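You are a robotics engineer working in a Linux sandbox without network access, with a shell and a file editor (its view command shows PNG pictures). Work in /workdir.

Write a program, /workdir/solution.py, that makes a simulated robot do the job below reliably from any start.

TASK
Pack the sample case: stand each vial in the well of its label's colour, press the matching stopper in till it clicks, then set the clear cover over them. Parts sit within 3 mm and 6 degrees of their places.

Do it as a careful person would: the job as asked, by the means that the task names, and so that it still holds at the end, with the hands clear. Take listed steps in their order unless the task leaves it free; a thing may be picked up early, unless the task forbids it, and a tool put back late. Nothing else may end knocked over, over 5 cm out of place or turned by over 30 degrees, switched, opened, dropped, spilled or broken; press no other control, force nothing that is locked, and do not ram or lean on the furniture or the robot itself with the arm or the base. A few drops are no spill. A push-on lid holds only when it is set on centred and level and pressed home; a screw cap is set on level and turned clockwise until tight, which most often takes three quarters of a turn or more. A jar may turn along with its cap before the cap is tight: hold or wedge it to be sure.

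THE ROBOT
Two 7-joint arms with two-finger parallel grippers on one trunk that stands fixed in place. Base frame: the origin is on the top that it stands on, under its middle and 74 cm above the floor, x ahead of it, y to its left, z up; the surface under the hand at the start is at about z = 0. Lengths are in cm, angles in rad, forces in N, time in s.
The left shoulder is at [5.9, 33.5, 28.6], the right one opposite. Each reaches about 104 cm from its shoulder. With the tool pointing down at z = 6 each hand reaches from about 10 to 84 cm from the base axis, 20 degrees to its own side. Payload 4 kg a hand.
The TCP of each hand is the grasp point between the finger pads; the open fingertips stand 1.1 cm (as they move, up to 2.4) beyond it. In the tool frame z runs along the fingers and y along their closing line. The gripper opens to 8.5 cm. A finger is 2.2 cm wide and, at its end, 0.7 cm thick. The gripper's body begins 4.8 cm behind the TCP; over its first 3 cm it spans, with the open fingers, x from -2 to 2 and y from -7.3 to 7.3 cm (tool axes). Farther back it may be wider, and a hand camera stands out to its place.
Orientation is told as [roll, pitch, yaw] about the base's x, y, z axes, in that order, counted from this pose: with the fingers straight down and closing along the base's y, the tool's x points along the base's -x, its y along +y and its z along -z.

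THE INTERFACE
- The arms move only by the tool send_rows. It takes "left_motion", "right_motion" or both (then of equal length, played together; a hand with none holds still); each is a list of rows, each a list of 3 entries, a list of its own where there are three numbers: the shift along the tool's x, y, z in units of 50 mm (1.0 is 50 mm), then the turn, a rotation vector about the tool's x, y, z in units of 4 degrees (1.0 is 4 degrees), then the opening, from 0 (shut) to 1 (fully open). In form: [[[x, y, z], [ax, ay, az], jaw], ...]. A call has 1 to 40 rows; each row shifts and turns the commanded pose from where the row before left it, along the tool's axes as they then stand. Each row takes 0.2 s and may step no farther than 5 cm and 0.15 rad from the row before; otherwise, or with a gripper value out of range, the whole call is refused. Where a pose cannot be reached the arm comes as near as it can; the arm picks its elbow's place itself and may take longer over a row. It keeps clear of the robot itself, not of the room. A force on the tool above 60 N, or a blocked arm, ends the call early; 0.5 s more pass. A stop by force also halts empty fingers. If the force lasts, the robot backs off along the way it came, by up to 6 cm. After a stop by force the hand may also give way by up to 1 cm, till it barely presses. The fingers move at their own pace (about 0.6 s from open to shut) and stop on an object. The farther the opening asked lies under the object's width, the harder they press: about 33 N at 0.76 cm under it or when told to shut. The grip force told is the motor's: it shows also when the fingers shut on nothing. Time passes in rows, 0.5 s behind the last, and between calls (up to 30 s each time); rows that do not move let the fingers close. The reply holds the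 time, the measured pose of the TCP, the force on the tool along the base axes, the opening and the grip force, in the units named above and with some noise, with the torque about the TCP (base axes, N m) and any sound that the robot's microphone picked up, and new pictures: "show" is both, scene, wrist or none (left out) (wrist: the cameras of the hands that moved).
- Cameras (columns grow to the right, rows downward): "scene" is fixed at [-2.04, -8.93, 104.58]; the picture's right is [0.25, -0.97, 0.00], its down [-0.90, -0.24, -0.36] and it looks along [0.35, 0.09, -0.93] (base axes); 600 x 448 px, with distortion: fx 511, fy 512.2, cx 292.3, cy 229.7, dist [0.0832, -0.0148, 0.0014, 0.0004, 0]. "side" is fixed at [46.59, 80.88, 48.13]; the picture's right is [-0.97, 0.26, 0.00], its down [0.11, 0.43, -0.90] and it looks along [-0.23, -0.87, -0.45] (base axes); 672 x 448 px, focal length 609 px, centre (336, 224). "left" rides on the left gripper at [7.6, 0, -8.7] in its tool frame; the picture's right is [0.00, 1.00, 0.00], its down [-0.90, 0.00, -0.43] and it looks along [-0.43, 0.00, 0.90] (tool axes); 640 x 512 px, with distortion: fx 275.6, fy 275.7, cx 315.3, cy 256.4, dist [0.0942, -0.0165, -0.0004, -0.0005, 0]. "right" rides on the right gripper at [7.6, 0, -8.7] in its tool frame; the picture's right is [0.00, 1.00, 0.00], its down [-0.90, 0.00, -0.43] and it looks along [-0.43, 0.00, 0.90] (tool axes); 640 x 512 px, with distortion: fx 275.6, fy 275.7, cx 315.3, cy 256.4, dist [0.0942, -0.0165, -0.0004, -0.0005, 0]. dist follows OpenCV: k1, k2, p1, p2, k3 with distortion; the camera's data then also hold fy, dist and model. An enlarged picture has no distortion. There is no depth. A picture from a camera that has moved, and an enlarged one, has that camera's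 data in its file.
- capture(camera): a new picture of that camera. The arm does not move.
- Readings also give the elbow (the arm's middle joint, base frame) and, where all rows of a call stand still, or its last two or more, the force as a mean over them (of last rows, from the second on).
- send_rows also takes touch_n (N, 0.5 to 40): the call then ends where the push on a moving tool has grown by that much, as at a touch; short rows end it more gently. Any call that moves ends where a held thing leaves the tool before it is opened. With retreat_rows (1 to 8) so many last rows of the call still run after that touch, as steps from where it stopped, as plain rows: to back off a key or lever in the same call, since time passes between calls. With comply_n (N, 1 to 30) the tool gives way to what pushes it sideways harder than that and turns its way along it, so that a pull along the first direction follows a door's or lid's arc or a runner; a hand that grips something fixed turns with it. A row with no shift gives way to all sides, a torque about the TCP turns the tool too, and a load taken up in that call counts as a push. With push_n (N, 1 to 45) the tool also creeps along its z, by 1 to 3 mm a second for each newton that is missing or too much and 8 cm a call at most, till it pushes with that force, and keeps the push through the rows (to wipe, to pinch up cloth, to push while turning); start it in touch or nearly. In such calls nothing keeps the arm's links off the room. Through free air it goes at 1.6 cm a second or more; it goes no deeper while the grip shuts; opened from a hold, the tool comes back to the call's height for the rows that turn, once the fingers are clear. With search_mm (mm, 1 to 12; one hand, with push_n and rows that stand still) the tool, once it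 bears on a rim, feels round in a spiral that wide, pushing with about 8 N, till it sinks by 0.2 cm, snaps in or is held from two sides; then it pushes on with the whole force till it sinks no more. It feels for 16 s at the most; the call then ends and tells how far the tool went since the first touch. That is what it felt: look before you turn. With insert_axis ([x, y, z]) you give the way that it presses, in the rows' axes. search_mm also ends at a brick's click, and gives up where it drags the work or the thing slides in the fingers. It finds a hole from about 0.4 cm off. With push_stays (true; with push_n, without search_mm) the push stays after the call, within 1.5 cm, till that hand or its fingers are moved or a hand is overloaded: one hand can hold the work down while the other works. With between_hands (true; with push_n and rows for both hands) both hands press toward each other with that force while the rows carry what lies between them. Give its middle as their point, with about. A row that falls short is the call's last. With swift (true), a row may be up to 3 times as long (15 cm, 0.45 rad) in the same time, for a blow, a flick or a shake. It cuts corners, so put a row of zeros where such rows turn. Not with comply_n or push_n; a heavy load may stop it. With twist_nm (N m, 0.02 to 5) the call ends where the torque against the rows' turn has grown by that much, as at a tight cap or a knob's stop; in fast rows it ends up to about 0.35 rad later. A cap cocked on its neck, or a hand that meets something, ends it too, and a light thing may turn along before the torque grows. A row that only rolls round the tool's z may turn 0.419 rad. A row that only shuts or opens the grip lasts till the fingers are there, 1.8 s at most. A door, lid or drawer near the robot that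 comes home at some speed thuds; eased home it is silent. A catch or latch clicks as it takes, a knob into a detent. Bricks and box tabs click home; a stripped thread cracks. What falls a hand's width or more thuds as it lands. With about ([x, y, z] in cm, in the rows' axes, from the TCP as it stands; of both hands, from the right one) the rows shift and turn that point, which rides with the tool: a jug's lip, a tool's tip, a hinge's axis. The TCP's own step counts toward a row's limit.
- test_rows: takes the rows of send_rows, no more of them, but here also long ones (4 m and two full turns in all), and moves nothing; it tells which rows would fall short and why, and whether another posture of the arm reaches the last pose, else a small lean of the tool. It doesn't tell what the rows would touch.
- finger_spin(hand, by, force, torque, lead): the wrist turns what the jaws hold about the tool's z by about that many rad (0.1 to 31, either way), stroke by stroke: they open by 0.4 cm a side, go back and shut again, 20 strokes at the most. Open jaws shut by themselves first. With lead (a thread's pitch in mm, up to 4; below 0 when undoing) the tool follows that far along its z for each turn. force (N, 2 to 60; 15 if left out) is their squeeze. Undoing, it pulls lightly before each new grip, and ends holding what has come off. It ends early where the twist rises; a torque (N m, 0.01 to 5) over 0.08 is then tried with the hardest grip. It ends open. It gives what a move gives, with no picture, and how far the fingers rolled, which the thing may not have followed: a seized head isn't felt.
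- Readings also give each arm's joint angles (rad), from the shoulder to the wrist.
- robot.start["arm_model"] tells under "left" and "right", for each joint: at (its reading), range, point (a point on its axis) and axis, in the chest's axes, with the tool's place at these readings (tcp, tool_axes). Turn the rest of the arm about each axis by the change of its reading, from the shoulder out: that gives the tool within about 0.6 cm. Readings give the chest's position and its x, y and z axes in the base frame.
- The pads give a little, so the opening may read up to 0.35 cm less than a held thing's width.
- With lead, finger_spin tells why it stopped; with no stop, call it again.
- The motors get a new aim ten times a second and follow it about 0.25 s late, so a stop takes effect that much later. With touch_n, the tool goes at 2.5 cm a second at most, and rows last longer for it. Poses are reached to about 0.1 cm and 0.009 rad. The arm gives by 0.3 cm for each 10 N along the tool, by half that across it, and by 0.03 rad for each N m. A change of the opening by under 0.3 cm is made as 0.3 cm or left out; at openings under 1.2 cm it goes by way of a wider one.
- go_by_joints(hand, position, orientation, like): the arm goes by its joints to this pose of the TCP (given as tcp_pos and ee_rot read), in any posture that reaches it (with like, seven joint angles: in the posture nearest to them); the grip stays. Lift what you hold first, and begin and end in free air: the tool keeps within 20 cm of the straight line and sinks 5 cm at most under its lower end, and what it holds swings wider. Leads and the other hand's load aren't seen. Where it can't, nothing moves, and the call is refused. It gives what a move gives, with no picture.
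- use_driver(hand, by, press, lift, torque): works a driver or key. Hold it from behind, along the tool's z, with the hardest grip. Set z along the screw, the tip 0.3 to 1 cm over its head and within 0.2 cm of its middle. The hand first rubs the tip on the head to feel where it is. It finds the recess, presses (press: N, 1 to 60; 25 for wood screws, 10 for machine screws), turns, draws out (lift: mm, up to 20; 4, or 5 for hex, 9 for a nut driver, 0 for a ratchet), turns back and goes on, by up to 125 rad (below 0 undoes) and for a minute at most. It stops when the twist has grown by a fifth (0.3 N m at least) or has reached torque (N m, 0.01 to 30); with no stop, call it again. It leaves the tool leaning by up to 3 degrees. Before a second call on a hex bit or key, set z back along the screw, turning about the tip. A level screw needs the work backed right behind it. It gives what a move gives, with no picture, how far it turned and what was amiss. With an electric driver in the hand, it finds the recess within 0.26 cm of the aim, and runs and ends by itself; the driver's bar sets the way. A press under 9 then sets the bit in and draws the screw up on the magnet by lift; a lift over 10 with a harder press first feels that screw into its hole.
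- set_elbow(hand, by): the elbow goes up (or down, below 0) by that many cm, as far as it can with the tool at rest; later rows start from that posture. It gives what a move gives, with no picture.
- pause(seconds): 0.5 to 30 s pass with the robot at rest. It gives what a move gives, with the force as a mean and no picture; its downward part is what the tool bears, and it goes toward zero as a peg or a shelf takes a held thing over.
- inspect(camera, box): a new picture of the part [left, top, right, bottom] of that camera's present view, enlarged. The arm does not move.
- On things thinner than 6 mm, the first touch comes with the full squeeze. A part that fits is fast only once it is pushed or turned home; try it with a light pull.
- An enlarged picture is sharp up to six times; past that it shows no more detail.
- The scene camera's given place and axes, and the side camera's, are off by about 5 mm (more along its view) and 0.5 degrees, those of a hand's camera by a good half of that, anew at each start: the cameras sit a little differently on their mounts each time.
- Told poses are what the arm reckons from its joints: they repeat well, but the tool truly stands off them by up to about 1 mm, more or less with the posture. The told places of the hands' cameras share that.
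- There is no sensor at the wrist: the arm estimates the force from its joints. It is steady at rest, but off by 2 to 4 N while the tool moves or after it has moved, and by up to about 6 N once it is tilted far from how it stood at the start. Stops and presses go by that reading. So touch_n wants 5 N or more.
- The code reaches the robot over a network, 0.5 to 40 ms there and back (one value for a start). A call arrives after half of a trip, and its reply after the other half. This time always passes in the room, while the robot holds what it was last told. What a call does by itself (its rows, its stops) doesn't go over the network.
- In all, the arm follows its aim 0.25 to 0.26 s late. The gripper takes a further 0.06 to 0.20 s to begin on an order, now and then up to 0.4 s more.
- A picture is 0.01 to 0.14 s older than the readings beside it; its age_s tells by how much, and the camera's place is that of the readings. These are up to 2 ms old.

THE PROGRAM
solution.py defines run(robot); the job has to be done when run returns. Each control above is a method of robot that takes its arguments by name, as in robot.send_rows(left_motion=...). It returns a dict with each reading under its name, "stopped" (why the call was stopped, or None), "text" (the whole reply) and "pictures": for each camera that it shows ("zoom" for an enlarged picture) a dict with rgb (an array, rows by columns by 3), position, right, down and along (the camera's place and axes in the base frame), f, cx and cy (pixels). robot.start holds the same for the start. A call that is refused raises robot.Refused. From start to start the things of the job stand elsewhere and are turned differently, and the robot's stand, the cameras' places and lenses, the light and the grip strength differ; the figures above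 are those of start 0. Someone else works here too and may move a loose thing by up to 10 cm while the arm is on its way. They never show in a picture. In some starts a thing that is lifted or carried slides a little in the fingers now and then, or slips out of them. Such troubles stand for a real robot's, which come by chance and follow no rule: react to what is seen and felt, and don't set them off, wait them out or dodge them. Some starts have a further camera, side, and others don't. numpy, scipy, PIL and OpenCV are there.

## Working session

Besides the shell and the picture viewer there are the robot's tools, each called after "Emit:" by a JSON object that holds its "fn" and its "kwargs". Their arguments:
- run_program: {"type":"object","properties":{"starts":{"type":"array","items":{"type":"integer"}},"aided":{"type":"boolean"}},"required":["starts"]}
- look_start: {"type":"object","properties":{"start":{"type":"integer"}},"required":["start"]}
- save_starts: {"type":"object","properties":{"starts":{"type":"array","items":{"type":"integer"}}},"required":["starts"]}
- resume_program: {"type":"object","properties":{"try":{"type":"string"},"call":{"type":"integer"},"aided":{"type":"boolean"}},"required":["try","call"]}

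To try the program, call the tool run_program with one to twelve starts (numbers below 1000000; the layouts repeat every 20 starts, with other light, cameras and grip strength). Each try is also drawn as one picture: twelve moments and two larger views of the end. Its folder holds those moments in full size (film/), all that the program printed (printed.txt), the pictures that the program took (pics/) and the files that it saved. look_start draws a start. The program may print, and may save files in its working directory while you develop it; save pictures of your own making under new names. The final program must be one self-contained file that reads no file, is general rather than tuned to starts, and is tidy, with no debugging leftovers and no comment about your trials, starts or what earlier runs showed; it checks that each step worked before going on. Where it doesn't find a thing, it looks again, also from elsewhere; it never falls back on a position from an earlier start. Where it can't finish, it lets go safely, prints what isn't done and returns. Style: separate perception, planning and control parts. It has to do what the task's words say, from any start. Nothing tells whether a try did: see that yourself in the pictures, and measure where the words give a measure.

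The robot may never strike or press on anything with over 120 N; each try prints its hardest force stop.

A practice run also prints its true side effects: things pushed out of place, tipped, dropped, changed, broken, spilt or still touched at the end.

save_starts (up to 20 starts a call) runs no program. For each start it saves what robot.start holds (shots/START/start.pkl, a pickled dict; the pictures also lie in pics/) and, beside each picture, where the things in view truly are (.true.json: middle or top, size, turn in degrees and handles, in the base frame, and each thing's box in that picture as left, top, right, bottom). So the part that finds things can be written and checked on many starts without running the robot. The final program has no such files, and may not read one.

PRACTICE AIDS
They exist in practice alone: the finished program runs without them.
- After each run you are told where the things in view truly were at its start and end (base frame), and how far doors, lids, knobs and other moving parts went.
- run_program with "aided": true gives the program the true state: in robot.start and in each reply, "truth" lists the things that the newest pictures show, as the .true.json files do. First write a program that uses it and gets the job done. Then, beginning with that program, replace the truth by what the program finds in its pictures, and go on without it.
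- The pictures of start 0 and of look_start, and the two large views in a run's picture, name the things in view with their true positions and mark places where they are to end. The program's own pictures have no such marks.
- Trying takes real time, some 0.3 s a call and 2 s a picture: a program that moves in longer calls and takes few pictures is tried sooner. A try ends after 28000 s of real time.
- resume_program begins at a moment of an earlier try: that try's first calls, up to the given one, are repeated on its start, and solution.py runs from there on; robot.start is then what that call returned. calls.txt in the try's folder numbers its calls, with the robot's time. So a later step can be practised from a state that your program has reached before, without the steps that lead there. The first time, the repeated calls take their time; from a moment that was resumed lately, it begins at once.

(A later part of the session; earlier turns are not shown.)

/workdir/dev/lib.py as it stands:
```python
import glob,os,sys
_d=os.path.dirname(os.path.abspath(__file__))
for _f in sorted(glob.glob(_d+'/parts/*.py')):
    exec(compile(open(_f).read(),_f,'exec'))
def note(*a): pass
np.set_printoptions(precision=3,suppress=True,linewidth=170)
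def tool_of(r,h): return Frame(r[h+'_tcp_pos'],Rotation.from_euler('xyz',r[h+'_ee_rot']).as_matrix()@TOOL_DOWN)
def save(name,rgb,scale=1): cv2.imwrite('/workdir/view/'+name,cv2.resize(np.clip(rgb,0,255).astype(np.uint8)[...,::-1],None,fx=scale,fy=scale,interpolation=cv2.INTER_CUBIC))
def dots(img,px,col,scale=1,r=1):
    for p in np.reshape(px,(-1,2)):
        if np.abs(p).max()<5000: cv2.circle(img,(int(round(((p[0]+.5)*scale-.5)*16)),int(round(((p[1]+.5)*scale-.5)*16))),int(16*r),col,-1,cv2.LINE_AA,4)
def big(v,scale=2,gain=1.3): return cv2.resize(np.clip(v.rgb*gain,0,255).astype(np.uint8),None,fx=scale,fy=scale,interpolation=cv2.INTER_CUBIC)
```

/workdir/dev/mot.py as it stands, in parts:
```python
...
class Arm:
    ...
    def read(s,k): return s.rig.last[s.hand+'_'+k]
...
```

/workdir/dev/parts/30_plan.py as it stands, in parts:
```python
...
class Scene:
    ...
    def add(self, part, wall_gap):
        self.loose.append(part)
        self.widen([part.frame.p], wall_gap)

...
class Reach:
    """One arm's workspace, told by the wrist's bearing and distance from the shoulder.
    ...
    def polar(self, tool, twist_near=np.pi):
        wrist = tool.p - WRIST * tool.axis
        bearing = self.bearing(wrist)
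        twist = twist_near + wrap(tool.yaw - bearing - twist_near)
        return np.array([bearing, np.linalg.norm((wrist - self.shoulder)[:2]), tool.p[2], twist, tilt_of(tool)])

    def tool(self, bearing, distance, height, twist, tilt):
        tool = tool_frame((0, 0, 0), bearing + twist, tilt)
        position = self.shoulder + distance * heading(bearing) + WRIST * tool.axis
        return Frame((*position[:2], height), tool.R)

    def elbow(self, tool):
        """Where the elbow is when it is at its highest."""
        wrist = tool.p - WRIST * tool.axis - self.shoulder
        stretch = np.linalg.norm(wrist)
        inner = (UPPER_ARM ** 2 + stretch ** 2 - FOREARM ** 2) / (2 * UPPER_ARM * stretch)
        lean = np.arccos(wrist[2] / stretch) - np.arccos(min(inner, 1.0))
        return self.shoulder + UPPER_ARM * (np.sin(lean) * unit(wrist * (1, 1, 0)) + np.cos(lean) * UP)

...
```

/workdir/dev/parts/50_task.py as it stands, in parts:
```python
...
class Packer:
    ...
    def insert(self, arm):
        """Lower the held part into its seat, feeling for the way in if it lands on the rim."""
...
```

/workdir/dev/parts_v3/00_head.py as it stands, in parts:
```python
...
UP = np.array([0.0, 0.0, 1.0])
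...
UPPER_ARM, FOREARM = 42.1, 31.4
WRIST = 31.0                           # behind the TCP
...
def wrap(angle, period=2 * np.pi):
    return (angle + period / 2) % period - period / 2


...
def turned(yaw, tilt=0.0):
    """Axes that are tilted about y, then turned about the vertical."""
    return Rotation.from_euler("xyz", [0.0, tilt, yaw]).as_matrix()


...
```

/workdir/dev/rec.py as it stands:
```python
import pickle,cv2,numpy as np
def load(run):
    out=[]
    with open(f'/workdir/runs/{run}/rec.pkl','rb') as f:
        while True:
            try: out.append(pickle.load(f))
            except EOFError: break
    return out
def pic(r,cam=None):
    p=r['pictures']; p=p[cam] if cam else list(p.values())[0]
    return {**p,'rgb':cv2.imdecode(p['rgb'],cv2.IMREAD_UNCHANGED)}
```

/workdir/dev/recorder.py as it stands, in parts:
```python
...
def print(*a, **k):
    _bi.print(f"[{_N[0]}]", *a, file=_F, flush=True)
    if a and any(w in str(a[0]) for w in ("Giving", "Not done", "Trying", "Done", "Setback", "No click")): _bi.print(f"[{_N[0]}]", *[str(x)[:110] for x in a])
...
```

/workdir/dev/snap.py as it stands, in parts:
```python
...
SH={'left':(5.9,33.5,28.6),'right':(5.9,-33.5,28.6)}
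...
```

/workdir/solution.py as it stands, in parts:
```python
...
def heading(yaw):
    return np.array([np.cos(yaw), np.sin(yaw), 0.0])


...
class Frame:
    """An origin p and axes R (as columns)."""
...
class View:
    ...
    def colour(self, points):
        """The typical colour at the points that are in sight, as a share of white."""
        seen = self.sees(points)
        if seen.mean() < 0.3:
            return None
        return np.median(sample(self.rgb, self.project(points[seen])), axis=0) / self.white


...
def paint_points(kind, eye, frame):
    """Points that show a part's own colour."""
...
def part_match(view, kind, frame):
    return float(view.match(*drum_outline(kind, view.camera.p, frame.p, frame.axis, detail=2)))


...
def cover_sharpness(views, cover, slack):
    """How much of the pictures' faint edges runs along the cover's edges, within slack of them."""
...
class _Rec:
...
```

```bash
cd /workdir && cat > dev/t_flip.py <<'EOF'
import sys; sys.path.insert(0,'/workdir/dev')
from rec import *
from lib import *
np.set_printoptions(suppress=True,linewidth=200,precision=2)
for run in sys.argv[1:]:
    R=load(run); st=R[0][2]
    reach={s:Reach(np.add(st["arm_model"][s]["point"][0], st["chest position"])*(1,1,0)+st["chest position"][2]*UP) for s in ('left','right')}
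    state={'left':False,'right':False}; hist={'left':[],'right':[]}
    for i,(n,kw,r) in enumerate(R):
        if not isinstance(r,dict) or 'left_joint angles' not in r: continue
        for s in ('left','right'):
            j=np.array(r[s+'_joint angles']); tool=tool_of(r,s); p=reach[s].polar(tool)
            stray=np.linalg.norm(np.array(r[s+'_elbow'])-reach[s].elbow(tool))
            line=f"{i} {n} {len(kw.get(s+'_motion',[]))} {s} j={j} polar={p} stray={stray:.0f}"
            if not hist[s] or np.abs(hist[s][-1][1]-j).max()>0.01: hist[s].append((line,j))
            bad=j[1]<-0.3 or j[5]<0 or abs(j[4])>1.5 or abs(j[2])>1.5
            if bad and not state[s]:
                print(run,'FLIP'); 
                for l,_ in hist[s][-4:]: print('   ',l)
            if state[s] and not bad: print('   back at',line)
            state[s]=bad
EOF
python3 dev/t_flip.py 014_start1 014_start19 014_start18 014_start0 014_start4 014_start12
```

```text
014_start1 FLIP
    0 start 0 right j=[-0.94  0.69 -1.58  1.75  0.7   1.44  2.39] polar=[-0.   37.07 26.84  0.   -0.  ] stray=24
   back at 5 set_elbow 0 right j=[-0.68  0.3  -0.86  1.75  0.24  1.2   2.89] polar=[-0.   37.07 26.86  0.   -0.  ] stray=8
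014_start1 FLIP
    258 send_rows 18 right j=[ 0.23  0.52  0.11  2.01 -0.11  1.07 -0.04] polar=[ 0.15 39.11 11.69  3.   -0.45] stray=1
    260 send_rows 13 right j=[ 0.21  0.66  0.09  2.04 -0.14  0.9  -0.01] polar=[ 0.14 39.33  5.6   2.99 -0.46] stray=1
    262 send_rows 7 right j=[ 0.2   0.72  0.08  2.06 -0.15  0.81  0.01] polar=[ 0.15 39.07  2.73  3.   -0.45] stray=1
    265 send_rows 23 right j=[ 1.78  0.98  0.38  2.47 -0.67 -0.88 -0.52] polar=[ 1.5  25.86  4.57  2.17  0.94] stray=9
014_start19 FLIP
    170 send_rows 9 left j=[ 1.05  0.78 -0.25  1.54  0.44  1.45  0.27] polar=[-1.2  52.32 12.97  2.6  -0.62] stray=5
    172 send_rows 9 left j=[ 1.05  0.84 -0.24  1.57  0.46  1.36  0.24] polar=[-1.2  52.15  9.1   2.59 -0.62] stray=5
    174 send_rows 7 left j=[ 1.06  0.9  -0.23  1.58  0.47  1.3   0.22] polar=[-1.2  52.15  5.97  2.6  -0.62] stray=5
    177 send_rows 27 left j=[ 1.34  0.9   0.56  2.41 -0.08 -0.91 -0.55] polar=[-0.93 28.3   7.68  3.54  0.94] stray=13
   back at 183 send_rows 14 left j=[ 1.26  0.63  1.06  1.6  -0.57  1.25 -0.24] polar=[-0.63 46.88 21.03  3.91  0.01] stray=15
014_start19 FLIP
    334 send_rows 16 right j=[ 0.48  0.66 -0.47  1.6   0.35  0.96  0.98] polar=[ 0.77 48.93 13.32  4.41 -0.01] stray=8
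    335 set_elbow 0 right j=[ 0.59  0.63 -0.28  1.61  0.21  0.94  1.09] polar=[ 0.77 48.89 13.3   4.41 -0.01] stray=5
    338 send_rows 15 right j=[1.05 0.52 0.   2.16 1.36 0.54 0.85] polar=[ 1.05 34.92 11.87  5.22 -0.62] stray=1
    340 send_rows 13 right j=[1.07 0.68 0.03 2.19 1.7  0.51 0.47] polar=[ 1.04 34.78  5.85  5.24 -0.62] stray=0
   back at 345 send_rows 15 right j=[ 0.92  0.35 -0.24  2.11  0.14  0.71  0.67] polar=[ 1.12 33.7  13.21  3.96 -0.02] stray=3
014_start19 FLIP
    340 send_rows 13 right j=[1.07 0.68 0.03 2.19 1.7  0.51 0.47] polar=[ 1.04 34.78  5.85  5.24 -0.62] stray=0
    342 send_rows 7 right j=[1.06 0.77 0.03 2.19 1.83 0.53 0.3 ] polar=[ 1.05 34.95  2.75  5.23 -0.62] stray=0
    345 send_rows 15 right j=[ 0.92  0.35 -0.24  2.11  0.14  0.71  0.67] polar=[ 1.12 33.7  13.21  3.96 -0.02] stray=3
    346 send_rows 10 right j=[ 1.59  0.46  0.53  2.24 -0.1  -0.04 -0.34] polar=[ 1.19 32.26 13.23  2.68  0.59] stray=7
014_start18 FLIP
    118 send_rows 13 left j=[ 0.72  0.82  0.01  1.19 -0.01  1.14 -0.37] polar=[-0.72 59.19 13.18  3.52  0.  ] stray=0
    119 send_rows 10 left j=[ 0.64  0.91 -0.17  1.    0.14  1.24  0.33] polar=[-0.72 62.62 13.21  2.73 -0.  ] stray=3
    122 send_rows 13 left j=[ 0.56  0.86 -0.41  1.17  0.33  1.18  1.16] polar=[-0.76 59.41 13.38  1.77 -0.  ] stray=7
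    125 send_rows 12 left j=[ 0.65  0.59 -0.21  2.09 -0.2  -0.28  0.3 ] polar=[-0.81 37.18 12.96  3.08  0.75] stray=4
   back at 133 send_rows 26 left j=[ 0.93  1.05  0.48  1.16 -0.14  1.57  0.53] polar=[-0.72 61.84  8.04  2.81 -0.62] stray=7
014_start18 FLIP
    573 send_rows 12 right j=[ 1.12  0.83 -0.25  1.27  0.38  1.27  0.63] polar=[ 1.25 57.75 12.32  3.98 -0.26] stray=5
    575 send_rows 13 right j=[ 1.12  0.9  -0.24  1.33  0.4   1.14  0.6 ] polar=[ 1.25 57.59  6.3   3.99 -0.24] stray=5
    577 send_rows 7 right j=[ 1.13  0.95 -0.23  1.35  0.41  1.08  0.59] polar=[ 1.25 57.53  3.34  3.99 -0.25] stray=5
    580 send_rows 22 right j=[ 0.14  1.12 -0.85  2.33  0.07 -0.57  1.08] polar=[ 0.74 29.78  4.99  3.97  0.87] stray=24
   back at 586 send_rows 19 right j=[ 0.64  0.53 -0.53  1.55  0.28  1.14 -0.98] polar=[ 0.98 47.2  21.1   2.4  -0.  ] stray=8
014_start18 FLIP
    665 send_rows 9 right j=[ 0.34  0.24  0.4   1.94 -0.11  0.99  0.13] polar=[ 0.02 35.95 21.1   3.15  0.  ] stray=3
    668 send_rows 7 right j=[ 1.55  0.17  1.1   2.1  -0.18  0.97 -1.1 ] polar=[ 0.6  30.31 21.06  1.79  0.  ] stray=6
    669 set_elbow 0 right j=[ 1.54  0.17  1.1   2.1  -0.19  0.97 -1.09] polar=[ 0.59 30.45 21.05  1.8  -0.  ] stray=6
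    670 send_rows 8 right j=[ 2.44  0.25  1.74  2.21 -0.29  1.   -1.79] polar=[ 0.98 26.5  21.04  0.9  -0.  ] stray=11
   back at 681 send_rows 6 right j=[ 0.42 -0.27  1.49  2.21  0.33  0.98  1.87] polar=[-1.26 26.36 20.99  5.4  -0.  ] stray=11
014_start18 FLIP
    679 send_rows 5 right j=[ 0.88 -0.67  1.3   2.21  0.68  1.23  0.81] polar=[-1.   26.43 21.01  4.87  0.  ] stray=27
    680 set_elbow 0 right j=[ 0.61 -0.1   1.57  2.21  0.12  0.94  1.62] polar=[-1.   26.41 20.98  4.87  0.  ] stray=3
    681 send_rows 6 right j=[ 0.42 -0.27  1.49  2.21  0.33  0.98  1.87] polar=[-1.26 26.36 20.99  5.4  -0.  ] stray=11
    682 set_elbow 0 right j=[ 0.39 -0.2   1.52  2.21  0.25  0.95  1.98] polar=[-1.26 26.41 20.99  5.4  -0.  ] stray=8
014_start0 FLIP
    367 send_rows 8 right j=[ 0.46  0.93 -0.17  1.23  0.3   1.6   0.2 ] polar=[ 0.54 59.73 11.63  3.49 -0.62] stray=3
    369 send_rows 13 right j=[ 0.46  1.02 -0.16  1.25  0.32  1.49  0.17] polar=[ 0.55 59.67  5.59  3.49 -0.62] stray=4
    371 send_rows 7 right j=[ 0.46  1.06 -0.16  1.26  0.32  1.44  0.17] polar=[ 0.54 59.61  2.64  3.49 -0.62] stray=4
    374 send_rows 29 right j=[ 1.81  0.94  0.41  2.29 -0.79 -0.68 -0.33] polar=[ 1.5  31.88  4.53  2.16  0.92] stray=10
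   back at 380 send_rows 12 right j=[ 1.1   0.46 -0.25  2.   -0.32  0.19  0.64] polar=[ 1.29 38.02 16.19  3.49  0.55] stray=4
014_start0 FLIP
    396 send_rows 13 right j=[ 0.87  1.13 -0.11  0.74 -0.18  1.83 -0.47] polar=[ 0.9  68.   12.35  2.71 -0.62] stray=2
    398 send_rows 13 right j=[ 0.87  1.2  -0.1   0.78 -0.17  1.73 -0.45] polar=[ 0.91 68.07  6.26  2.7  -0.62] stray=2
    400 send_rows 7 right j=[ 0.87  1.23 -0.1   0.8  -0.17  1.66 -0.43] polar=[ 0.9  67.77  3.25  2.7  -0.61] stray=2
    403 send_rows 22 right j=[ 1.12  0.64  0.08  2.15  0.24 -0.15 -0.27] polar=[ 1.07 35.85  5.63  3.12  0.5 ] stray=1
   back at 408 send_rows 12 right j=[ 0.42  0.6  -0.9   1.8   0.35  0.84  0.79] polar=[ 1.02 41.91 17.24  4.33  0.23] stray=14
014_start12 FLIP
    257 send_rows 15 right j=[ 0.46  0.75 -0.22  1.34  0.18  1.06  0.57] polar=[ 0.58 55.67 13.31  3.84  0.  ] stray=4
    260 send_rows 13 right j=[ 0.32  0.73 -0.5   1.48  0.37  1.04  1.38] polar=[ 0.61 52.08 13.36  4.82  0.  ] stray=9
    261 set_elbow 0 right j=[ 0.39  0.7  -0.37  1.48  0.27  1.01  1.46] polar=[ 0.61 52.09 13.36  4.82  0.  ] stray=6
    264 send_rows 17 right j=[-0.63  1.18 -1.17  2.24 -0.39 -0.39  1.62] polar=[ 0.11 32.58 11.34  4.07  0.95] stray=31
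   back at 272 send_rows 16 right j=[-0.2   0.6  -0.72  1.83  0.51  0.89 -0.85] polar=[ 0.29 42.32 13.28  2.76  0.01] stray=12
```

```bash
cd /workdir && python3 - <<'EOF'
import sys; sys.path.insert(0,'/workdir/dev')
from rec import *
from lib import *
np.set_printoptions(suppress=True,linewidth=200,precision=2)
R=load('014_start18')
k=0
for i,(n,kw,r) in enumerate(R):
    if isinstance(r,str):
        rows=[v for kk,v in kw.items() if 'motion' in kk][0]
        print(i,n,r[:150],len(rows)); 
        for row in rows[:4]: print('   ',np.array(row[0]),np.array(row[1]),row[2])
        prev=[x for x in R[:i] if isinstance(x[2],dict) and 'right_joint angles' in x[2]][-1][2]
        print(prev['right_joint angles'],prev['right_tcp_pos'],prev['right_ee_rot'])
        k+=1
        if k>2: break
EOF
tail -30 runs/014_start18/log.txt | cut -c1-200
```

```text
856 send_rows row 2 steps farther than a row can; nothing moved 18
    [0. 0. 0.] [0. 0. 0.] 1.0
    [-0.11  1.79 -0.45] [-2.79 -0.08  0.85] 1.0
    [-0.2   0.77 -0.14] [-0.31 -0.26  1.43] 1.0
    [-0.2   0.76 -0.14] [-0.28 -0.26  1.44] 1.0
[3.081, -0.654, 1.682, 1.955, 0.689, 0.909, -0.595] [26.52, 4.85, 21.8] [-0.181, 0.232, -2.099]
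859 send_rows row 2 steps farther than a row can; nothing moved 18
    [0. 0. 0.] [0. 0. 0.] 1.0
    [-0.11  1.79 -0.45] [-2.79 -0.08  0.85] 1.0
    [-0.2   0.77 -0.14] [-0.31 -0.26  1.43] 1.0
    [-0.2   0.76 -0.14] [-0.28 -0.26  1.44] 1.0
[3.081, -0.654, 1.682, 1.955, 0.689, 0.909, -0.595] [26.52, 4.85, 21.8] [-0.181, 0.232, -2.099]
862 send_rows row 2 steps farther than a row can; nothing moved 18
    [0. 0. 0.] [0. 0. 0.] 1.0
    [-0.11  1.79 -0.45] [-2.79 -0.08  0.85] 1.0
    [-0.2   0.77 -0.14] [-0.31 -0.26  1.43] 1.0
    [-0.2   0.76 -0.14] [-0.28 -0.26  1.44] 1.0
[3.081, -0.654, 1.682, 1.955, 0.689, 0.909, -0.595] [26.52, 4.85, 21.8] [-0.181, 0.232, -2.099]
[865]   elbow right [3.081, -0.654, 1.682, 1.955, 0.689, 0.909, -0.595] [31.2, -33.29, 62.29] [26.52  4.85 21.8 ]
[866]      -> right [3.081, -0.654, 1.682, 1.955, 0.689, 0.909, -0.595] [31.2, -33.29, 62.29] [26.52  4.85 21.8 ]
[868] REFUSED send_rows row 2 steps farther than a row can; nothing moved
[868]   elbow right [3.081, -0.654, 1.682, 1.955, 0.689, 0.909, -0.595] [31.2, -33.29, 62.29] [26.52  4.85 21.8 ]
[869]      -> right [3.081, -0.654, 1.682, 1.955, 0.689, 0.909, -0.595] [31.2, -33.29, 62.29] [26.52  4.85 21.8 ]
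[871] REFUSED send_rows row 2 steps farther than a row can; nothing moved
[871]   elbow right [3.081, -0.654, 1.682, 1.955, 0.689, 0.909, -0.595] [31.2, -33.29, 62.29] [26.52  4.85 21.8 ]
[872]      -> right [3.081, -0.654, 1.682, 1.955, 0.689, 0.909, -0.595] [31.2, -33.29, 62.29] [26.52  4.85 21.8 ]
[874] REFUSED send_rows row 2 steps farther than a row can; nothing moved
[874]   elbow right [3.081, -0.654, 1.682, 1.955, 0.689, 0.909, -0.595] [31.2, -33.29, 62.29] [26.52  4.85 21.8 ]
[875]      -> right [3.081, -0.654, 1.682, 1.955, 0.689, 0.909, -0.595] [31.2, -33.29, 62.29] [26.52  4.85 21.8 ]
[877] REFUSED send_rows row 2 steps farther than a row can; nothing moved
[877]   elbow right [3.081, -0.654, 1.682, 1.955, 0.689, 0.909, -0.595] [31.2, -33.29, 62.29] [26.52  4.85 21.8 ]
[878]      -> right [3.081, -0.654, 1.682, 1.955, 0.689, 0.909, -0.595] [31.2, -33.29, 62.29] [26.52  4.85 21.8 ]
[880] REFUSED send_rows row 2 steps farther than a row can; nothing moved
[880]   elbow right [3.081, -0.654, 1.682, 1.955, 0.689, 0.909, -0.595] [31.2, -33.29, 62.29] [26.52  4.85 21.8 ]
[881]      -> right [3.081, -0.654, 1.682, 1.955, 0.689, 0.909, -0.595] [31.2, -33.29, 62.29] [26.52  4.85 21.8 ]
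[883] REFUSED send_rows row 2 steps farther than a row can; nothing moved
[883]   elbow right [3.081, -0.654, 1.682, 1.955, 0.689, 0.909, -0.595] [31.2, -33.29, 62.29] [26.52  4.85 21.8 ]
[884]      -> right [3.081, -0.654, 1.682, 1.955, 0.689, 0.909, -0.595] [31.2, -33.29, 62.29] [26.52  4.85 21.8 ]
[886] REFUSED send_rows row 2 steps farther than a row can; nothing moved
[886] Trying again: a move was refused (row 2 steps farther than a row can; nothing moved).
[886]   elbow right [3.081, -0.654, 1.682, 1.955, 0.689, 0.909, -0.595] [31.2, -33.29, 62.29] [26.52  4.85 21.8 ]
[887]      -> right [3.081, -0.654, 1.682, 1.955, 0.689, 0.909, -0.595] [31.2, -33.29, 62.29] [26.52  4.85 21.8 ]
[889] REFUSED send_rows row 2 steps farther than a row can; nothing moved
[889] Trying again: a move was refused (row 2 steps farther than a row can; nothing moved).
[889]   elbow right [3.081, -0.654, 1.682, 1.955, 0.689, 0.909, -0.595] [31.2, -33.29, 62.29] [26.52  4.85 21.8 ]
[890]      -> right [3.081, -0.654, 1.682, 1.955, 0.689, 0.909, -0.595] [31.2, -33.29, 62.29] [26.52  4.85 21.8 ]
[892] REFUSED send_rows row 2 steps farther than a row can; nothing moved
[892] Not done: clear cover.
```

```bash
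cd /workdir && cat dev/t_mc.py dev/snap.py dev/lib.py dev/cal.py; sed -n 1,40p runs/014_start4/log.txt | cut -c1-200
```

```text
"""Monte Carlo of the recovery plans, offline"""
import sys,time
from snap import *
rng=np.random.default_rng(int(sys.argv[2])); kind=sys.argv[1]; N=int(sys.argv[3])
pool=[]
for st in (0,1,3,4,12):
    for (n,tag),s in snaps(f'012_start{st}').items():
        ks=[p[0] for p in s['packed']]
        if tag=='choose' and ((kind=='vial' and len(ks)<7) or (kind=='stopper' and 8<=len(ks)<14)) and all(p[3][2,2]>.99 for p in s['loose']): pool.append((st,n,s))
RE={k:Reach(v) for k,v in SH.items()}
def route(re,a,b,skin,sp,tw): return next(re.routes(a,tw,b,skin,sp),None) is not None
def drop(sc):
    part=rng.choice([p for p in sc.loose if p.kind==kind]); sc.loose.remove(part); sp=sc.space(); sp.solids=[cylinder(Frame((*v[:2],0)),4.6,0,34) for v in SH.values()]+sp.solids[2:]
    a=part.frame.p+(sc.case.p-part.frame.p)*rng.uniform(0,.8); a[2]=0
    if sp.clearance(Frame(a+UP),level_circles(np.zeros(3),(0,1.3,2.5),8)[0])<0: return None
    lean=np.pi/2 if kind=='vial' else rng.choice([np.pi,np.pi/2,1.13],p=[.5,.35,.15]); ax=turned(rng.uniform(0,7),lean)[:,2]
    f=about(kind,a,ax); f=raised(f,-part_skin(kind,f)[:,2].min()); d=heading(rng.uniform(0,7))*.2
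    if sp.clearance(f,part_skin(kind,Frame((0,0,0))))<0: return None
    for _ in range(int(rng.exponential(7)/.2)):
        if sp.clearance(Frame(f.p+d,f.R),part_skin(kind,Frame((0,0,0))))<0: f=Frame(f.p-d*rng.choice([0,1,3,8]),f.R); break
        f=Frame(f.p+d,f.R)
    part.frame=f; sc.add(part,2.5); return part
res=Counter(); t0=time.time(); k=0
while k<N:
    st,n,s=pool[rng.integers(len(pool))]; sc=scene_of(s); part=drop(sc)
    if part is None: continue
    k+=1; story=[f'{st}/{n} {part.frame.place(MIDDLES[kind]*UP).round(1)} {part.frame.axis.round(2)}']; out='loop'
    for step in range(5):
        sp=sc.space(but=part); ways=by_cost((c,side,p) for side,re in RE.items() for c,p in rank_grasps(part,re,np.pi,sp))
        if not ways: out=f'no grasp {step}'; break
        if not part.fallen: out=f'ok {step}'; break
        c,side,pose=ways[0]; re=RE[side]; grip=grip_between(pose,part); tw=re.polar(pose)[3]
        story.append(f'{side[0]} c{c:.1f} t{tilt_of(pose):.2f} cl{sp.clearance(pose,hand_skin(opening_for(part,pose.yaw))):.1f}')
        skin=np.concatenate([hand_skin(2.6),part_skin(kind,grip)])
        rs=[p for _,p in rank_restings(part,grip,TABLE[sc.bare],re,tw,sp)]
        rest=next((p for p in rs[:12] if route(re,pose,raised(p,2),skin,sp,tw)),None)
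        if rest is None: out=f'no rest {len(rs)}'; break
        f=rest@grip; lean=np.arccos(np.clip(f.axis[2],-1,1)); lean=0 if lean<.4 else np.pi/2 if lean<2.2 else np.pi
        f=about(kind,f.place(MIDDLES[kind]*UP),turned(np.arctan2(f.axis[1],f.axis[0]),lean)[:,2]); part.frame=raised(f,-part_skin(kind,f)[:,2].min()); story.append(f'-> {part.frame.p[:2].round()} {lean:.1f}')
    res[out]+=1
    if not out.startswith('ok') or 'v' in sys.argv[4:]: print(out,*story)
print(sorted(res.items()),round((time.time()-t0)/N,1),'s each')
from cal import *
SH={'left':(5.9,33.5,28.6),'right':(5.9,-33.5,28.6)}
def snaps(run): return pickle.load(open(f'/workdir/runs/{run}/snaps.pkl','rb'))
def mk(p):
    q=Part(p[0],Frame(p[2],p[3]),p[4]); q.colour=p[1]; return q
def scene_of(s):
    sc=Scene([np.array(v) for v in SH.values()],[(40,20,20)]); sc.case=Frame(*s['case']); sc.wells=s['wells']; sc.loose=[mk(p) for p in s['loose']]; sc.packed=[mk(p) for p in s['packed']]; sc.bare=s['bare']; sc.bounds=s['bounds']; return sc
def twist_of(s,side):
    rd=s['readings']; return Reach(SH[side]).polar(tool_of(rd,side),np.pi-(1 if side=='left' else -1)*rd[side+'_joint angles'][6])[3]
import glob,os,sys
_d=os.path.dirname(os.path.abspath(__file__))
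for _f in sorted(glob.glob(_d+'/parts/*.py')):
    exec(compile(open(_f).read(),_f,'exec'))
def note(*a): pass
np.set_printoptions(precision=3,suppress=True,linewidth=170)
def tool_of(r,h): return Frame(r[h+'_tcp_pos'],Rotation.from_euler('xyz',r[h+'_ee_rot']).as_matrix()@TOOL_DOWN)
def save(name,rgb,scale=1): cv2.imwrite('/workdir/view/'+name,cv2.resize(np.clip(rgb,0,255).astype(np.uint8)[...,::-1],None,fx=scale,fy=scale,interpolation=cv2.INTER_CUBIC))
def dots(img,px,col,scale=1,r=1):
    for p in np.reshape(px,(-1,2)):
        if np.abs(p).max()<5000: cv2.circle(img,(int(round(((p[0]+.5)*scale-.5)*16)),int(round(((p[1]+.5)*scale-.5)*16))),int(16*r),col,-1,cv2.LINE_AA,4)
def big(v,scale=2,gain=1.3): return cv2.resize(np.clip(v.rgb*gain,0,255).astype(np.uint8),None,fx=scale,fy=scale,interpolation=cv2.INTER_CUBIC)
import os,pickle
from rec import *
from lib import *
def mounts(run,R):
    f=f'/workdir/runs/{run}/mounts.pkl'
    if os.path.exists(f): d=pickle.load(open(f,'rb')); return {k:Frame(*v) for k,v in d.items()}
    out={}
    if os.path.exists(f'/workdir/runs/{run}/notes.pkl'):
        with open(f'/workdir/runs/{run}/notes.pkl','rb') as g:
            while g.peek(1):
                n=pickle.load(g)
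                if n[1] in ('left','right'): out[n[1]]=Frame(n[2],n[3]); out[n[1]+'_white']=n[4]
        return out
    for side in ('left','right'):
        idx=[i for i,(n,k,r) in enumerate(R) if n=='capture' and k['camera']==side][:3]
        views=[View(pic(R[i][2])) for i in idx]
        cases=[search_case(views[0],30)]; cases+= [search_case(v,30,cases[0].yaw) for v in views[1:]]
        out[side]=calibrate(views,cases)[0]
    pickle.dump({k:(v.p,v.R) for k,v in out.items()},open(f,'wb')); return out
def readings(R,i):
    while 'left_tcp_pos' not in R[i][2]: i-=1
    return R[i][2]
def truth(R,i,name):
    for t in R[i][2].get('truth',[]):
        if t['name']==name: return t
def view_of(R,i,M):
    side=R[i][1]['camera']; v=View(pic(R[i][2])); 
    if side in M: v.camera=v.camera@M[side]
    if side+'_white' in M: v.white=M[side+'_white']
    return v
[0]   elbow left [-0.058, 0.206, -0.525, 1.518, 0.103, 1.445, 2.669] [14.21, 34.09, 69.81] [41.73 19.33 35.  ]
[1]      -> left [-0.058, 0.206, -0.525, 1.518, 0.103, 1.445, 2.669] [14.21, 34.09, 69.81] [41.73 19.33 35.  ]
[4]   elbow right [0.133, 0.403, -0.583, 1.447, 0.222, 1.358, 2.417] [22.09, -31.51, 67.4] [ 44.74 -10.62  30.  ]
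[5]      -> right [0.286, 0.367, -0.34, 1.452, 0.122, 1.344, 2.508] [20.4, -29.3, 67.91] [ 44.73 -10.61  30.01]
[14] calibration right [-0.01 -0.15  0.42] [29.44  2.41  0.  ] 0.174 [0.95, 0.95, 0.94] [228.87251282 214.69549561 186.6815033 ] [7, 2, 3, 5, 6, 0, 4, 1]
[14] found stopper [ 33.8  -12.23   0.31] -0.0 [('red', 0.0), ('orange', 14.4)]
[14] found stopper [ 29.08 -15.8    0.38] -0.0 [('orange', 0.2), ('yellow', 18.9)]
[18]   look right [ 31. -24.  21.] 3.9 0.0 8
[22]   elbow right [0.466, 0.017, 0.464, 2.194, -0.01, 0.929, -2.215] [7.21, -33.11, 70.61] [ 32.56 -32.52  20.95]
[23]      -> right [0.466, 0.017, 0.464, 2.194, -0.01, 0.929, -2.213] [7.21, -33.11, 70.61] [ 32.56 -32.52  20.95]
[24] found cover [ 42.61 -22.52   0.4 ] 1.574 []
[24] found stopper [ 34.28 -25.34   0.41] -0.0 [('blue', 0.0), ('purple', 20.8)]
[24] found stopper [ 32.19 -31.92   0.4 ] -0.0 [('yellow', 0.1), ('orange', 26.5)]
[24] found stopper [ 15.23 -21.76   0.01] -0.0 [('white', 0.0), ('red', 30.0)]
[24] found stopper [ 14.95 -13.92   0.03] -0.0 [('purple', 0.1), ('black', 20.6)]
[24]   look right [ 33. -33.  21.] 0.9 -0.0 2
[24]   elbow right [0.466, 0.017, 0.464, 2.194, -0.01, 0.929, -2.213] [7.21, -33.11, 70.61] [ 32.56 -32.52  20.95]
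[25]      -> right [0.466, 0.017, 0.464, 2.194, -0.01, 0.929, -2.213] [7.21, -33.11, 70.61] [ 32.56 -32.52  20.95]
[27]   elbow right [0.325, 0.019, 0.518, 2.192, -0.016, 0.935, -0.864] [7.3, -33.2, 70.61] [ 32.04 -37.47  20.93]
[28]      -> right [0.326, 0.019, 0.517, 2.192, -0.014, 0.935, -0.869] [7.3, -33.2, 70.61] [ 32.04 -37.45  20.93]
[29]   elbow right [0.229, 0.014, 0.552, 2.197, -0.012, 0.93, 0.038] [7.01, -33.39, 70.68] [ 31.27 -40.83  20.97]
[30]      -> right [0.229, 0.014, 0.552, 2.197, -0.012, 0.93, 0.038] [7.01, -33.39, 70.68] [ 31.26 -40.83  20.97]
[31] found stopper [ 14.83 -30.98   0.03] -0.0 [('black', 0.0), ('blue', 26.7)]
[31]   look right [ 31. -41.  21.] 3.2 0.0 0
[31]   elbow right [0.229, 0.014, 0.552, 2.197, -0.012, 0.93, 0.038] [7.01, -33.39, 70.68] [ 31.26 -40.83  20.97]
[32]      -> right [0.229, 0.014, 0.552, 2.197, -0.012, 0.93, 0.038] [7.01, -33.39, 70.68] [ 31.27 -40.83  20.97]
[36]   look right [ 21. -11.  21.] 0.9 0.0 0
[38]   elbow right [-0.023, 0.192, -0.489, 2.016, 0.11, 0.953, -1.009] [13.69, -33.8, 69.9] [ 35.89 -20.34  20.98]
[39]      -> right [-0.019, 0.19, -0.487, 2.018, 0.112, 0.953, -1.012] [13.59, -33.79, 69.99] [ 35.86 -20.32  20.99]
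[40]   elbow right [-0.585, 0.332, -0.771, 1.906, 0.272, 1.007, -0.272] [16.7, -40.9, 68.5] [ 42.06 -32.26  20.99]
[41]      -> right [-0.393, 0.281, -0.511, 1.909, 0.162, 0.988, -0.159] [16.31, -37.91, 69.09] [ 42.1  -32.22  21.05]
[42]   look right [ 42. -32.  21.] 3.2 0.0 2
[42]   elbow right [-0.393, 0.281, -0.511, 1.909, 0.162, 0.988, -0.159] [16.31, -37.91, 69.09] [ 42.1  -32.22  21.05]
[43]      -> right [-0.394, 0.281, -0.513, 1.909, 0.162, 0.988, -0.161] [16.31, -37.91, 69.09] [ 42.1  -32.22  21.05]
[45]   elbow right [0.33, 0.522, -0.504, 1.562, 0.267, 1.126, -0.974] [25.8, -26.89, 65.19] [43.12 -4.21 20.96]
[46]      -> right [0.44, 0.492, -0.328, 1.566, 0.168, 1.11, -0.888] [24.1, -25.1, 65.71] [43.11 -4.2  20.97]
[47] found stopper [ 51.97 -13.86  -0.01] -0.0 [('green', 0.0), ('red', 30.0)]
[47] found cover [34.77 20.89  0.31] 1.803 []
[51]   elbow left [0.41, 0.485, -0.649, 1.902, 0.375, 0.88, 1.707] [23.89, 25.9, 66.0] [30.98  2.69 15.11]
[52]      -> left [0.543, 0.443, -0.457, 1.908, 0.255, 0.852, 1.824] [21.5, 24.3, 66.72] [30.95  2.68 15.11]
```

```bash
cd /workdir && cat > dev/t_ik.py <<'EOF'
from cal import *
def posture(re,tool):
    wrist=tool.p-WRIST*tool.axis-re.shoulder; s=np.linalg.norm(wrist)
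    lean,dip=np.arccos(wrist[2]/s)+np.array([-1,1])*np.arccos(np.minimum((s**2+np.array([1,-1])*(UPPER_ARM**2-FOREARM**2))/(2*s*np.array([UPPER_ARM,FOREARM])),1))
    b=np.arctan2(wrist[1],wrist[0]); a,c,d=Rotation.from_matrix(turned(b,dip).T@tool.R).as_euler('ZYZ')
    return np.array([b,lean,0,dip-lean,a,c,wrap(d-np.pi)])
from snap import SH
for run in ('014_start19','014_start0'):
    R=load(run); seen=0
    print({s:R[0][2]['arm_model'][s]['range'] for s in SH})
    for i,(n,kw,r) in enumerate(R):
        if not isinstance(r,dict) or 'left_joint angles' not in r: continue
        for s in SH:
            j=np.array(r[s+'_joint angles'])
            if s+'_motion' in kw and abs(j[2])<0.08 and abs(j[4])>0.25 and seen<14: seen+=1; print(i,s,j,posture(Reach(SH[s]),tool_of(r,s)))
EOF
cd dev && python3 t_ik.py
```

```text
{'left': [[-3.05433, 3.05433], [-2.19911, 2.19911], [-3.05433, 3.05433], [0.03491, 2.53073], [-3.05433, 3.05433], [-2.04204, 2.04204], [-3.05433, 3.05433]], 'right': [[-3.05433, 3.05433], [-2.19911, 2.19911], [-3.05433, 3.05433], [0.03491, 2.53073], [-3.05433, 3.05433], [-2.04204, 2.04204], [-3.05433, 3.05433]]}
179 left [ 0.976  0.908  0.072  2.389 -0.332 -1.066 -0.131] [-0.934  0.907  0.     2.373  2.77   1.071  3.076]
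180 left [ 0.976  0.908  0.072  2.389 -0.332 -1.066 -0.131] [-0.934  0.907  0.     2.373  2.77   1.071  3.076]
338 right [1.051 0.518 0.003 2.159 1.358 0.543 0.855] [ 1.056  0.525  0.     2.144 -1.338  0.552 -0.869]
340 right [1.066 0.679 0.033 2.192 1.695 0.51  0.471] [ 1.048  0.683  0.     2.178 -1.676  0.531 -0.493]
342 right [1.065 0.768 0.028 2.19  1.831 0.532 0.3  ] [ 1.052  0.771  0.     2.175 -1.801  0.548 -0.332]
343 right [1.065 0.768 0.028 2.19  1.833 0.532 0.3  ] [ 1.052  0.771  0.     2.176 -1.802  0.548 -0.331]
{'left': [[-3.05433, 3.05433], [-2.19911, 2.19911], [-3.05433, 3.05433], [0.03491, 2.53073], [-3.05433, 3.05433], [-2.04204, 2.04204], [-3.05433, 3.05433]], 'right': [[-3.05433, 3.05433], [-2.19911, 2.19911], [-3.05433, 3.05433], [0.03491, 2.53073], [-3.05433, 3.05433], [-2.04204, 2.04204], [-3.05433, 3.05433]]}
494 right [ 0.874  0.461 -0.059  2.452  0.496  0.456  0.337] [ 0.936  0.464  0.     2.44  -0.433  0.454 -0.392]
496 right [0.941 0.569 0.03  2.482 0.581 0.307 0.26 ] [ 0.933  0.573  0.     2.466 -0.591  0.327 -0.234]
497 right [0.941 0.567 0.028 2.482 0.581 0.307 0.26 ] [ 0.931  0.571  0.     2.467 -0.589  0.325 -0.238]
530 right [ 0.731  0.7   -0.072  2.161  0.621  0.871  0.222] [ 0.795  0.7    0.     2.149 -0.566  0.854 -0.275]
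531 right [ 0.744  0.757 -0.058  2.161  0.648  0.819  0.182] [ 0.798  0.76   0.     2.149 -0.595  0.805 -0.229]
532 right [ 0.742  0.757 -0.056  2.162  0.649  0.817  0.182] [ 0.796  0.759  0.     2.151 -0.596  0.804 -0.23 ]
596 right [ 0.325  0.531 -0.009  2.485  0.302  0.571  0.072] [ 0.355  0.534  0.     2.479 -0.276  0.575 -0.076]
598 right [0.347 0.616 0.016 2.496 0.328 0.476 0.038] [ 0.359  0.619  0.     2.489 -0.321  0.485 -0.021]
599 right [0.347 0.616 0.016 2.496 0.328 0.476 0.038] [ 0.359  0.618  0.     2.489 -0.32   0.485 -0.021]
```

```bash
cd /workdir && cat dev/replay.py; cat dev/t_sur.py | head -50; grep -c "found cover" runs/*/log.txt
```

```text
"""replay.py RUN : replays a recorded run with its own solution.py and saves the scene at each handle/set_down"""
import sys,os,pickle,types,tempfile
sys.path.insert(0,'/workdir/dev')
from rec import *
run=sys.argv[1]; R=load(run)
def full(r):
    if isinstance(r,dict): r=dict(r); r['pictures']={c:pic(r,c) for c in r.get('pictures',{})}
    return r
class Robot:
    class Refused(Exception): pass
    def __init__(s): s.start=full(R[0][2]); s.i=0
    def __getattr__(s,name):
        def call(**kw):
            s.i+=1; n,k,r=R[s.i]; assert n==name,(s.i,n,name)
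            if isinstance(r,str): raise s.Refused(r)
            return full(r)
        return call
src=open(f'/workdir/runs/{run}/solution.py').read(); g={'__name__':'sol'}; m=types.ModuleType('sol'); sys.modules['sol']=m
os.chdir(tempfile.mkdtemp()); exec(src,m.__dict__); rb=Robot(); out={}
def snap(pk,tag,arm=None):
    P=lambda p:(p.kind,p.colour,p.frame.p,p.frame.R,p.evidence); sc=pk.scene
    out[(rb.i,tag)]=dict(case=(sc.case.p,sc.case.R),wells=sc.wells,loose=[P(p) for p in sc.loose],packed=[P(p) for p in sc.packed],bare=sc.bare.copy(),bounds=sc.bounds,
      arm=arm and (arm.side,P(arm.load),arm.grip),readings={k:v for k,v in pk.rig.readings.items() if k!='pictures'})
def wrapm(name,f):
    o=getattr(m.Packer,name)
    def w(s,*a): f(s,*a); return o(s,*a)
    setattr(m.Packer,name,w)
wrapm('choose',lambda s,k:snap(s,'choose')); wrapm('set_down',lambda s,a:snap(s,'set_down',a))
m._Rec._put=lambda *a:None
m.run(rb); pickle.dump(out,open(f'/workdir/runs/{run}/snaps.pkl','wb')); print(run,len(out),rb.i,len(R))
from prep import *
for s,T,L in cached():
    t=T['sample case']; case=case_frame(*t['centre'][:2],np.radians(t['yaw']))
    w,wells=read_rings([v for tag,h,r,v in L if tag=='calib' and h=='left'],case); print(s,w.round(),list(map(int,wells.values())))
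    S=Survey(('vial','stopper','cover')); t0=time.time()
    for tag,h,r,v in L:
        if tag in('calib','survey'): S.add(v.without(part_solids('case',case)))
    t1=time.time(); out=[]
    for k,f,m in S.findings([]):
        n='case cover' if k=='cover' else COLOURS[m.argmin()]+' '+k
        e=np.linalg.norm(f.p[:2]-T[n]['centre'][:2]) if n in T else -1
        out.append(f"{n[:3]}{k[0].upper()}:{e:.2f}"+(f"/{m.min():.0f}/{np.sort(m)[1]:.0f}" if m is not None else f"/{np.degrees(wrap(f.yaw-np.radians(T[n]['yaw']),np.pi)):.1f}"))
    print('  ',len(out),' '.join(out),round(t1-t0,1),round(time.time()-t1,1))
runs/006_start21/log.txt:0
runs/006_start23/log.txt:0
runs/006_start26/log.txt:0
runs/006_start27/log.txt:0
runs/006_start29/log.txt:0
runs/006_start34/log.txt:0
runs/006_start36/log.txt:0
runs/006_start38/log.txt:0
runs/007_start0/log.txt:0
runs/007_start1/log.txt:0
runs/007_start15/log.txt:0
runs/007_start9/log.txt:0
runs/008_start12/log.txt:1
runs/008_start15/log.txt:1
runs/008_start2/log.txt:1
runs/008_start3/log.txt:1
runs/008_start4/log.txt:1
runs/008_start9/log.txt:1
runs/009_start10/log.txt:1
runs/009_start11/log.txt:1
runs/009_start13/log.txt:1
runs/009_start14/log.txt:2
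runs/009_start16/log.txt:1
runs/009_start17/log.txt:1
runs/009_start2/log.txt:1
runs/009_start5/log.txt:1
runs/009_start6/log.txt:1
runs/009_start7/log.txt:1
runs/009_start8/log.txt:1
runs/009_start9/log.txt:1
runs/010_start20/log.txt:1
runs/010_start43/log.txt:1
runs/010_start66/log.txt:1
runs/011_start10/log.txt:1
runs/011_start17/log.txt:1
runs/011_start2/log.txt:1
runs/011_start5/log.txt:1
runs/011_start7/log.txt:1
runs/011_start8/log.txt:1
runs/012_start0/log.txt:1
runs/012_start1/log.txt:1
runs/012_start12/log.txt:1
runs/012_start15/log.txt:1
runs/012_start3/log.txt:1
runs/012_start4/log.txt:1
runs/014_start0/log.txt:2
runs/014_start1/log.txt:2
runs/014_start12/log.txt:1
runs/014_start18/log.txt:1
runs/014_start19/log.txt:2
runs/014_start4/log.txt:2
```

```bash
cd /workdir && cat > dev/t_ghost.py <<'EOF'
import sys,os,pickle,types,tempfile
sys.path.insert(0,'/workdir/dev')
from rec import *
class Stop(BaseException): pass
for run in sys.argv[1:]:
    R=load(run)
    def full(r):
        if isinstance(r,dict): r=dict(r); r['pictures']={c:pic(r,c) for c in r.get('pictures',{})}
        return r
    class Robot:
        class Refused(Exception): pass
        def __init__(s): s.start=full(R[0][2]); s.i=0
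        def __getattr__(s,name):
            def call(**kw):
                s.i+=1; n,k,r=R[s.i]; assert n==name,(s.i,n,name)
                if name=='capture' and k['camera']=='left' and s.i>25: raise Stop
                if isinstance(r,str): raise s.Refused(r)
                return full(r)
            return call
    src=open(f'/workdir/runs/{run}/solution.py').read(); m=types.ModuleType('sol'); sys.modules['sol']=m
    os.chdir(tempfile.mkdtemp()); exec(src,m.__dict__); rb=Robot(); o=m.turn_cover; rng=np.random.default_rng(0)
    def tc(views,foot):
        f=o(views,foot); sh=m.cover_sharpness(views,f,0.2)
        ys=[m.cover_sharpness(views,m.Frame(foot,m.turned(f.yaw+d)),0.2) for d in np.arange(0.2,2.95,0.05)]
        cols=[v.colour(m.paint_points('cover',v.camera.p,f)) for v in views]
        gh=[]
        for _ in range(4):
            g=foot+rng.uniform(3,14)*m.heading(rng.uniform(0,7)); gf=o(views,g); gh.append(m.cover_sharpness(views,gf,0.2))
        print(run,foot.round(1),len(views),f'sharp {sh:.4f} other yaws med {np.median(ys):.4f} max {max(ys):.4f} ghosts',np.round(gh,4),'knob',np.round([c.mean() for c in cols if c is not None],2),'match',np.round([m.part_match(v,'cover',f) for v in views],2),flush=True)
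        return f
    m.turn_cover=tc; m._Rec._put=lambda *a:None
    import builtins
    m._bi=types.SimpleNamespace(print=lambda *a,**k:None)
    try: m.run(rb)
    except Stop: pass
EOF
(python3 dev/t_ghost.py 014_start4 009_start14 014_start0 014_start1 014_start12 014_start18 014_start19 011_start10 011_start17 011_start2 011_start5 > /tmp/g1.txt 2>&1 &) ; python3 dev/t_ghost.py 011_start7 011_start8 012_start15 012_start3 009_start11 009_start13 009_start16 009_start6 009_start9 010_start43 010_start66 > /tmp/g2.txt 2>&1; sleep 20; cat /tmp/g1.txt /tmp/g2.txt
```

```text
014_start4 [ 42.6 -22.5   0.4] 2 sharp 0.2182 other yaws med 0.0145 max 0.0320 ghosts [0.0244 0.0367 0.0185 0.073 ] knob [0.24 0.22] match [0.95 0.96]
014_start4 [34.8 20.9  0.3] 2 sharp 0.0311 other yaws med 0.0128 max 0.0300 ghosts [0.0825 0.0469 0.0241 0.0284] knob [0.33 0.47] match [0.69 0.47]
009_start14 [ 47.  -31.4   0.4] 2 sharp 0.2690 other yaws med 0.0158 max 0.0358 ghosts [0.1193 0.0909 0.0219 0.055 ] knob [0.24 0.23] match [0.97 0.95]
014_start0 [ 44.8 -33.4   0.3] 2 sharp 0.1511 other yaws med 0.0118 max 0.0232 ghosts [0.0691 0.0493 0.0105 0.0192] knob [0.25 0.24] match [0.95 0.93]
014_start1 [ 44.  -42.6   0.4] 2 sharp 0.3244 other yaws med 0.0211 max 0.0412 ghosts [0.048  0.1009 0.0118 0.103 ] knob [0.33 0.28] match [0.95 0.97]
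014_start12 [ 44.3 -41.7   0.4] 2 sharp 0.1927 other yaws med 0.0152 max 0.0265 ghosts [0.1057 0.0266 0.019  0.051 ] knob [0.24 0.28] match [0.81 0.8 ]
014_start18 [ 38.2 -37.3   0.4] 2 sharp 0.2454 other yaws med 0.0171 max 0.0383 ghosts [0.0398 0.0874 0.038  0.0984] knob [0.26 0.21] match [0.97 0.97]
014_start19 [ 37.6 -22.5   0.5] 2 sharp 0.2837 other yaws med 0.0222 max 0.0510 ghosts [0.0529 0.0829 0.0338 0.0725] knob [0.28 0.19] match [0.96 0.98]
011_start10 [ 45.8 -36.1   0.3] 2 sharp 0.2224 other yaws med 0.0159 max 0.0383 ghosts [0.0385 0.0623 0.0223 0.0313] knob [0.14 0.2 ] match [0.96 0.95]
011_start17 [ 46.1 -38.2   0.4] 2 sharp 0.2415 other yaws med 0.0156 max 0.0425 ghosts [0.0466 0.0422 0.0121 0.0547] knob [0.2  0.13] match [0.95 0.97]
011_start2 [ 42.6 -32.4   0.5] 2 sharp 0.2407 other yaws med 0.0148 max 0.0251 ghosts [0.022  0.0794 0.01   0.0965] knob [0.23 0.15] match [0.96 0.98]
011_start5 [ 39.5 -32.    0.5] 2 sharp 0.2522 other yaws med 0.0130 max 0.0236 ghosts [0.0489 0.0864 0.0375 0.0421] knob [0.18 0.21] match [0.98 0.97]
011_start7 [ 42.4 -22.5   0.4] 2 sharp 0.2279 other yaws med 0.0262 max 0.0492 ghosts [0.03   0.0832 0.0576 0.0946] knob [0.24 0.32] match [0.95 0.7 ]
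011_start8 [ 42.6 -32.4   0.4] 2 sharp 0.1650 other yaws med 0.0102 max 0.0220 ghosts [0.0283 0.0516 0.0098 0.0366] knob [0.16 0.21] match [0.95 0.95]
012_start15 [ 32.4 -22.5   0.6] 2 sharp 0.2409 other yaws med 0.0203 max 0.0577 ghosts [0.0315 0.0949 0.0953 0.0738] knob [0.57 0.4 ] match [0.95 0.96]
012_start3 [ 44.  -31.5   0.3] 2 sharp 0.2422 other yaws med 0.0159 max 0.0362 ghosts [0.0405 0.1034 0.0254 0.0883] knob [0.25 0.3 ] match [0.97 0.96]
009_start11 [ 43.2 -30.7   0.3] 2 sharp 0.2684 other yaws med 0.0139 max 0.0298 ghosts [0.0224 0.074  0.0137 0.0834] knob [0.26 0.26] match [0.96 0.96]
009_start13 [ 44.8 -28.4   0.4] 2 sharp 0.2631 other yaws med 0.0167 max 0.0363 ghosts [0.0588 0.078  0.0142 0.0742] knob [0.27 0.22] match [0.96 0.98]
009_start16 [ 40.7 -24.8   0.5] 2 sharp 0.2011 other yaws med 0.0156 max 0.0307 ghosts [0.0294 0.0601 0.0109 0.063 ] knob [0.2  0.13] match [0.95 0.97]
009_start6 [ 47.3 -35.7   0.5] 2 sharp 0.1592 other yaws med 0.0112 max 0.0331 ghosts [0.0601 0.0259 0.0099 0.0147] knob [0.25 0.19] match [0.95 0.93]
009_start9 [ 41.1 -48.1   0.3] 2 sharp 0.2245 other yaws med 0.0279 max 0.0455 ghosts [0.0626 0.0952 0.0245 0.034 ] knob [0.18 0.17] match [0.96 0.96]
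010_start43 [ 44.2 -31.5   0.3] 2 sharp 0.3086 other yaws med 0.0187 max 0.0515 ghosts [0.0433 0.0939 0.0229 0.0658] knob [0.25 0.33] match [0.96 0.95]
010_start66 [ 47.3 -35.8   0.3] 2 sharp 0.1866 other yaws med 0.0112 max 0.0284 ghosts [0.0972 0.0393 0.0233 0.0145] knob [0.26 0.24] match [0.95 0.96]
```

```bash
cd /workdir && for r in runs/009* runs/010* runs/011* runs/012* runs/014*; do awk -v r=$r '/^\[[0-9]+\] [a-z]+ vial [0-9]/{exit} /found vial/{v++} /found stopper/{s++} /found cover/{c++} /  look /{l++} END{printf "%s v%d s%d c%d looks %d | ", substr(r,6),v,s,c,l}' $r/log.txt; done; echo; grep -h "Setback\|Trying\|Giving\|No click" runs/009*/log.txt runs/011*/log.txt runs/008*/log.txt| sed 's/^\[[0-9]*\] //; s/red\|orange\|yellow\|green\|blue\|purple\|white\|black//' | cut -c1-90 | sort | uniq -c | sort -rn
```

```text
009_start10 v8 s8 c1 looks 7 | 009_start11 v8 s8 c1 looks 7 | 009_start13 v8 s8 c1 looks 4 | 009_start14 v8 s8 c1 looks 7 | 009_start16 v8 s8 c1 looks 5 | 009_start17 v8 s8 c1 looks 7 | 009_start2 v8 s8 c1 looks 5 | 009_start5 v8 s8 c1 looks 10 | 009_start6 v8 s8 c1 looks 4 | 009_start7 v8 s8 c1 looks 5 | 009_start8 v8 s8 c1 looks 6 | 009_start9 v8 s8 c1 looks 4 | 010_start20 v8 s8 c1 looks 5 | 010_start43 v8 s8 c1 looks 5 | 010_start66 v8 s8 c1 looks 5 | 011_start10 v8 s8 c1 looks 5 | 011_start17 v8 s8 c1 looks 4 | 011_start2 v8 s8 c1 looks 3 | 011_start5 v8 s8 c1 looks 8 | 011_start7 v8 s8 c1 looks 5 | 011_start8 v8 s8 c1 looks 4 | 012_start0 v8 s8 c1 looks 2 | 012_start1 v8 s8 c1 looks 4 | 012_start12 v8 s9 c1 looks 14 | 012_start15 v8 s8 c1 looks 5 | 012_start3 v8 s8 c1 looks 4 | 012_start4 v8 s8 c1 looks 8 | 014_start0 v8 s8 c1 looks 2 | 014_start1 v8 s8 c1 looks 4 | 014_start12 v8 s8 c1 looks 6 | 014_start18 v8 s8 c1 looks 3 | 014_start19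 v8 s8 c1 looks 2 | 014_start4 v8 s8 c2 looks 8 | 
     11 Setback: the  stopper is not where it was.
      8 Setback: the fingers missed the  stopper.
      5 Setback: no hand gets to the  stopper.
      4 Setback: the left arm was stopped on its way.
      3 Setback: the stopper in the hand has no place to go.
      2 Setback: the right arm was stopped on its way.
      1 Trying again: the right arm was stopped on its way.
      1 Setback: the left arm fell short.
      1 Setback: the  stopper slipped out of the hand.
```

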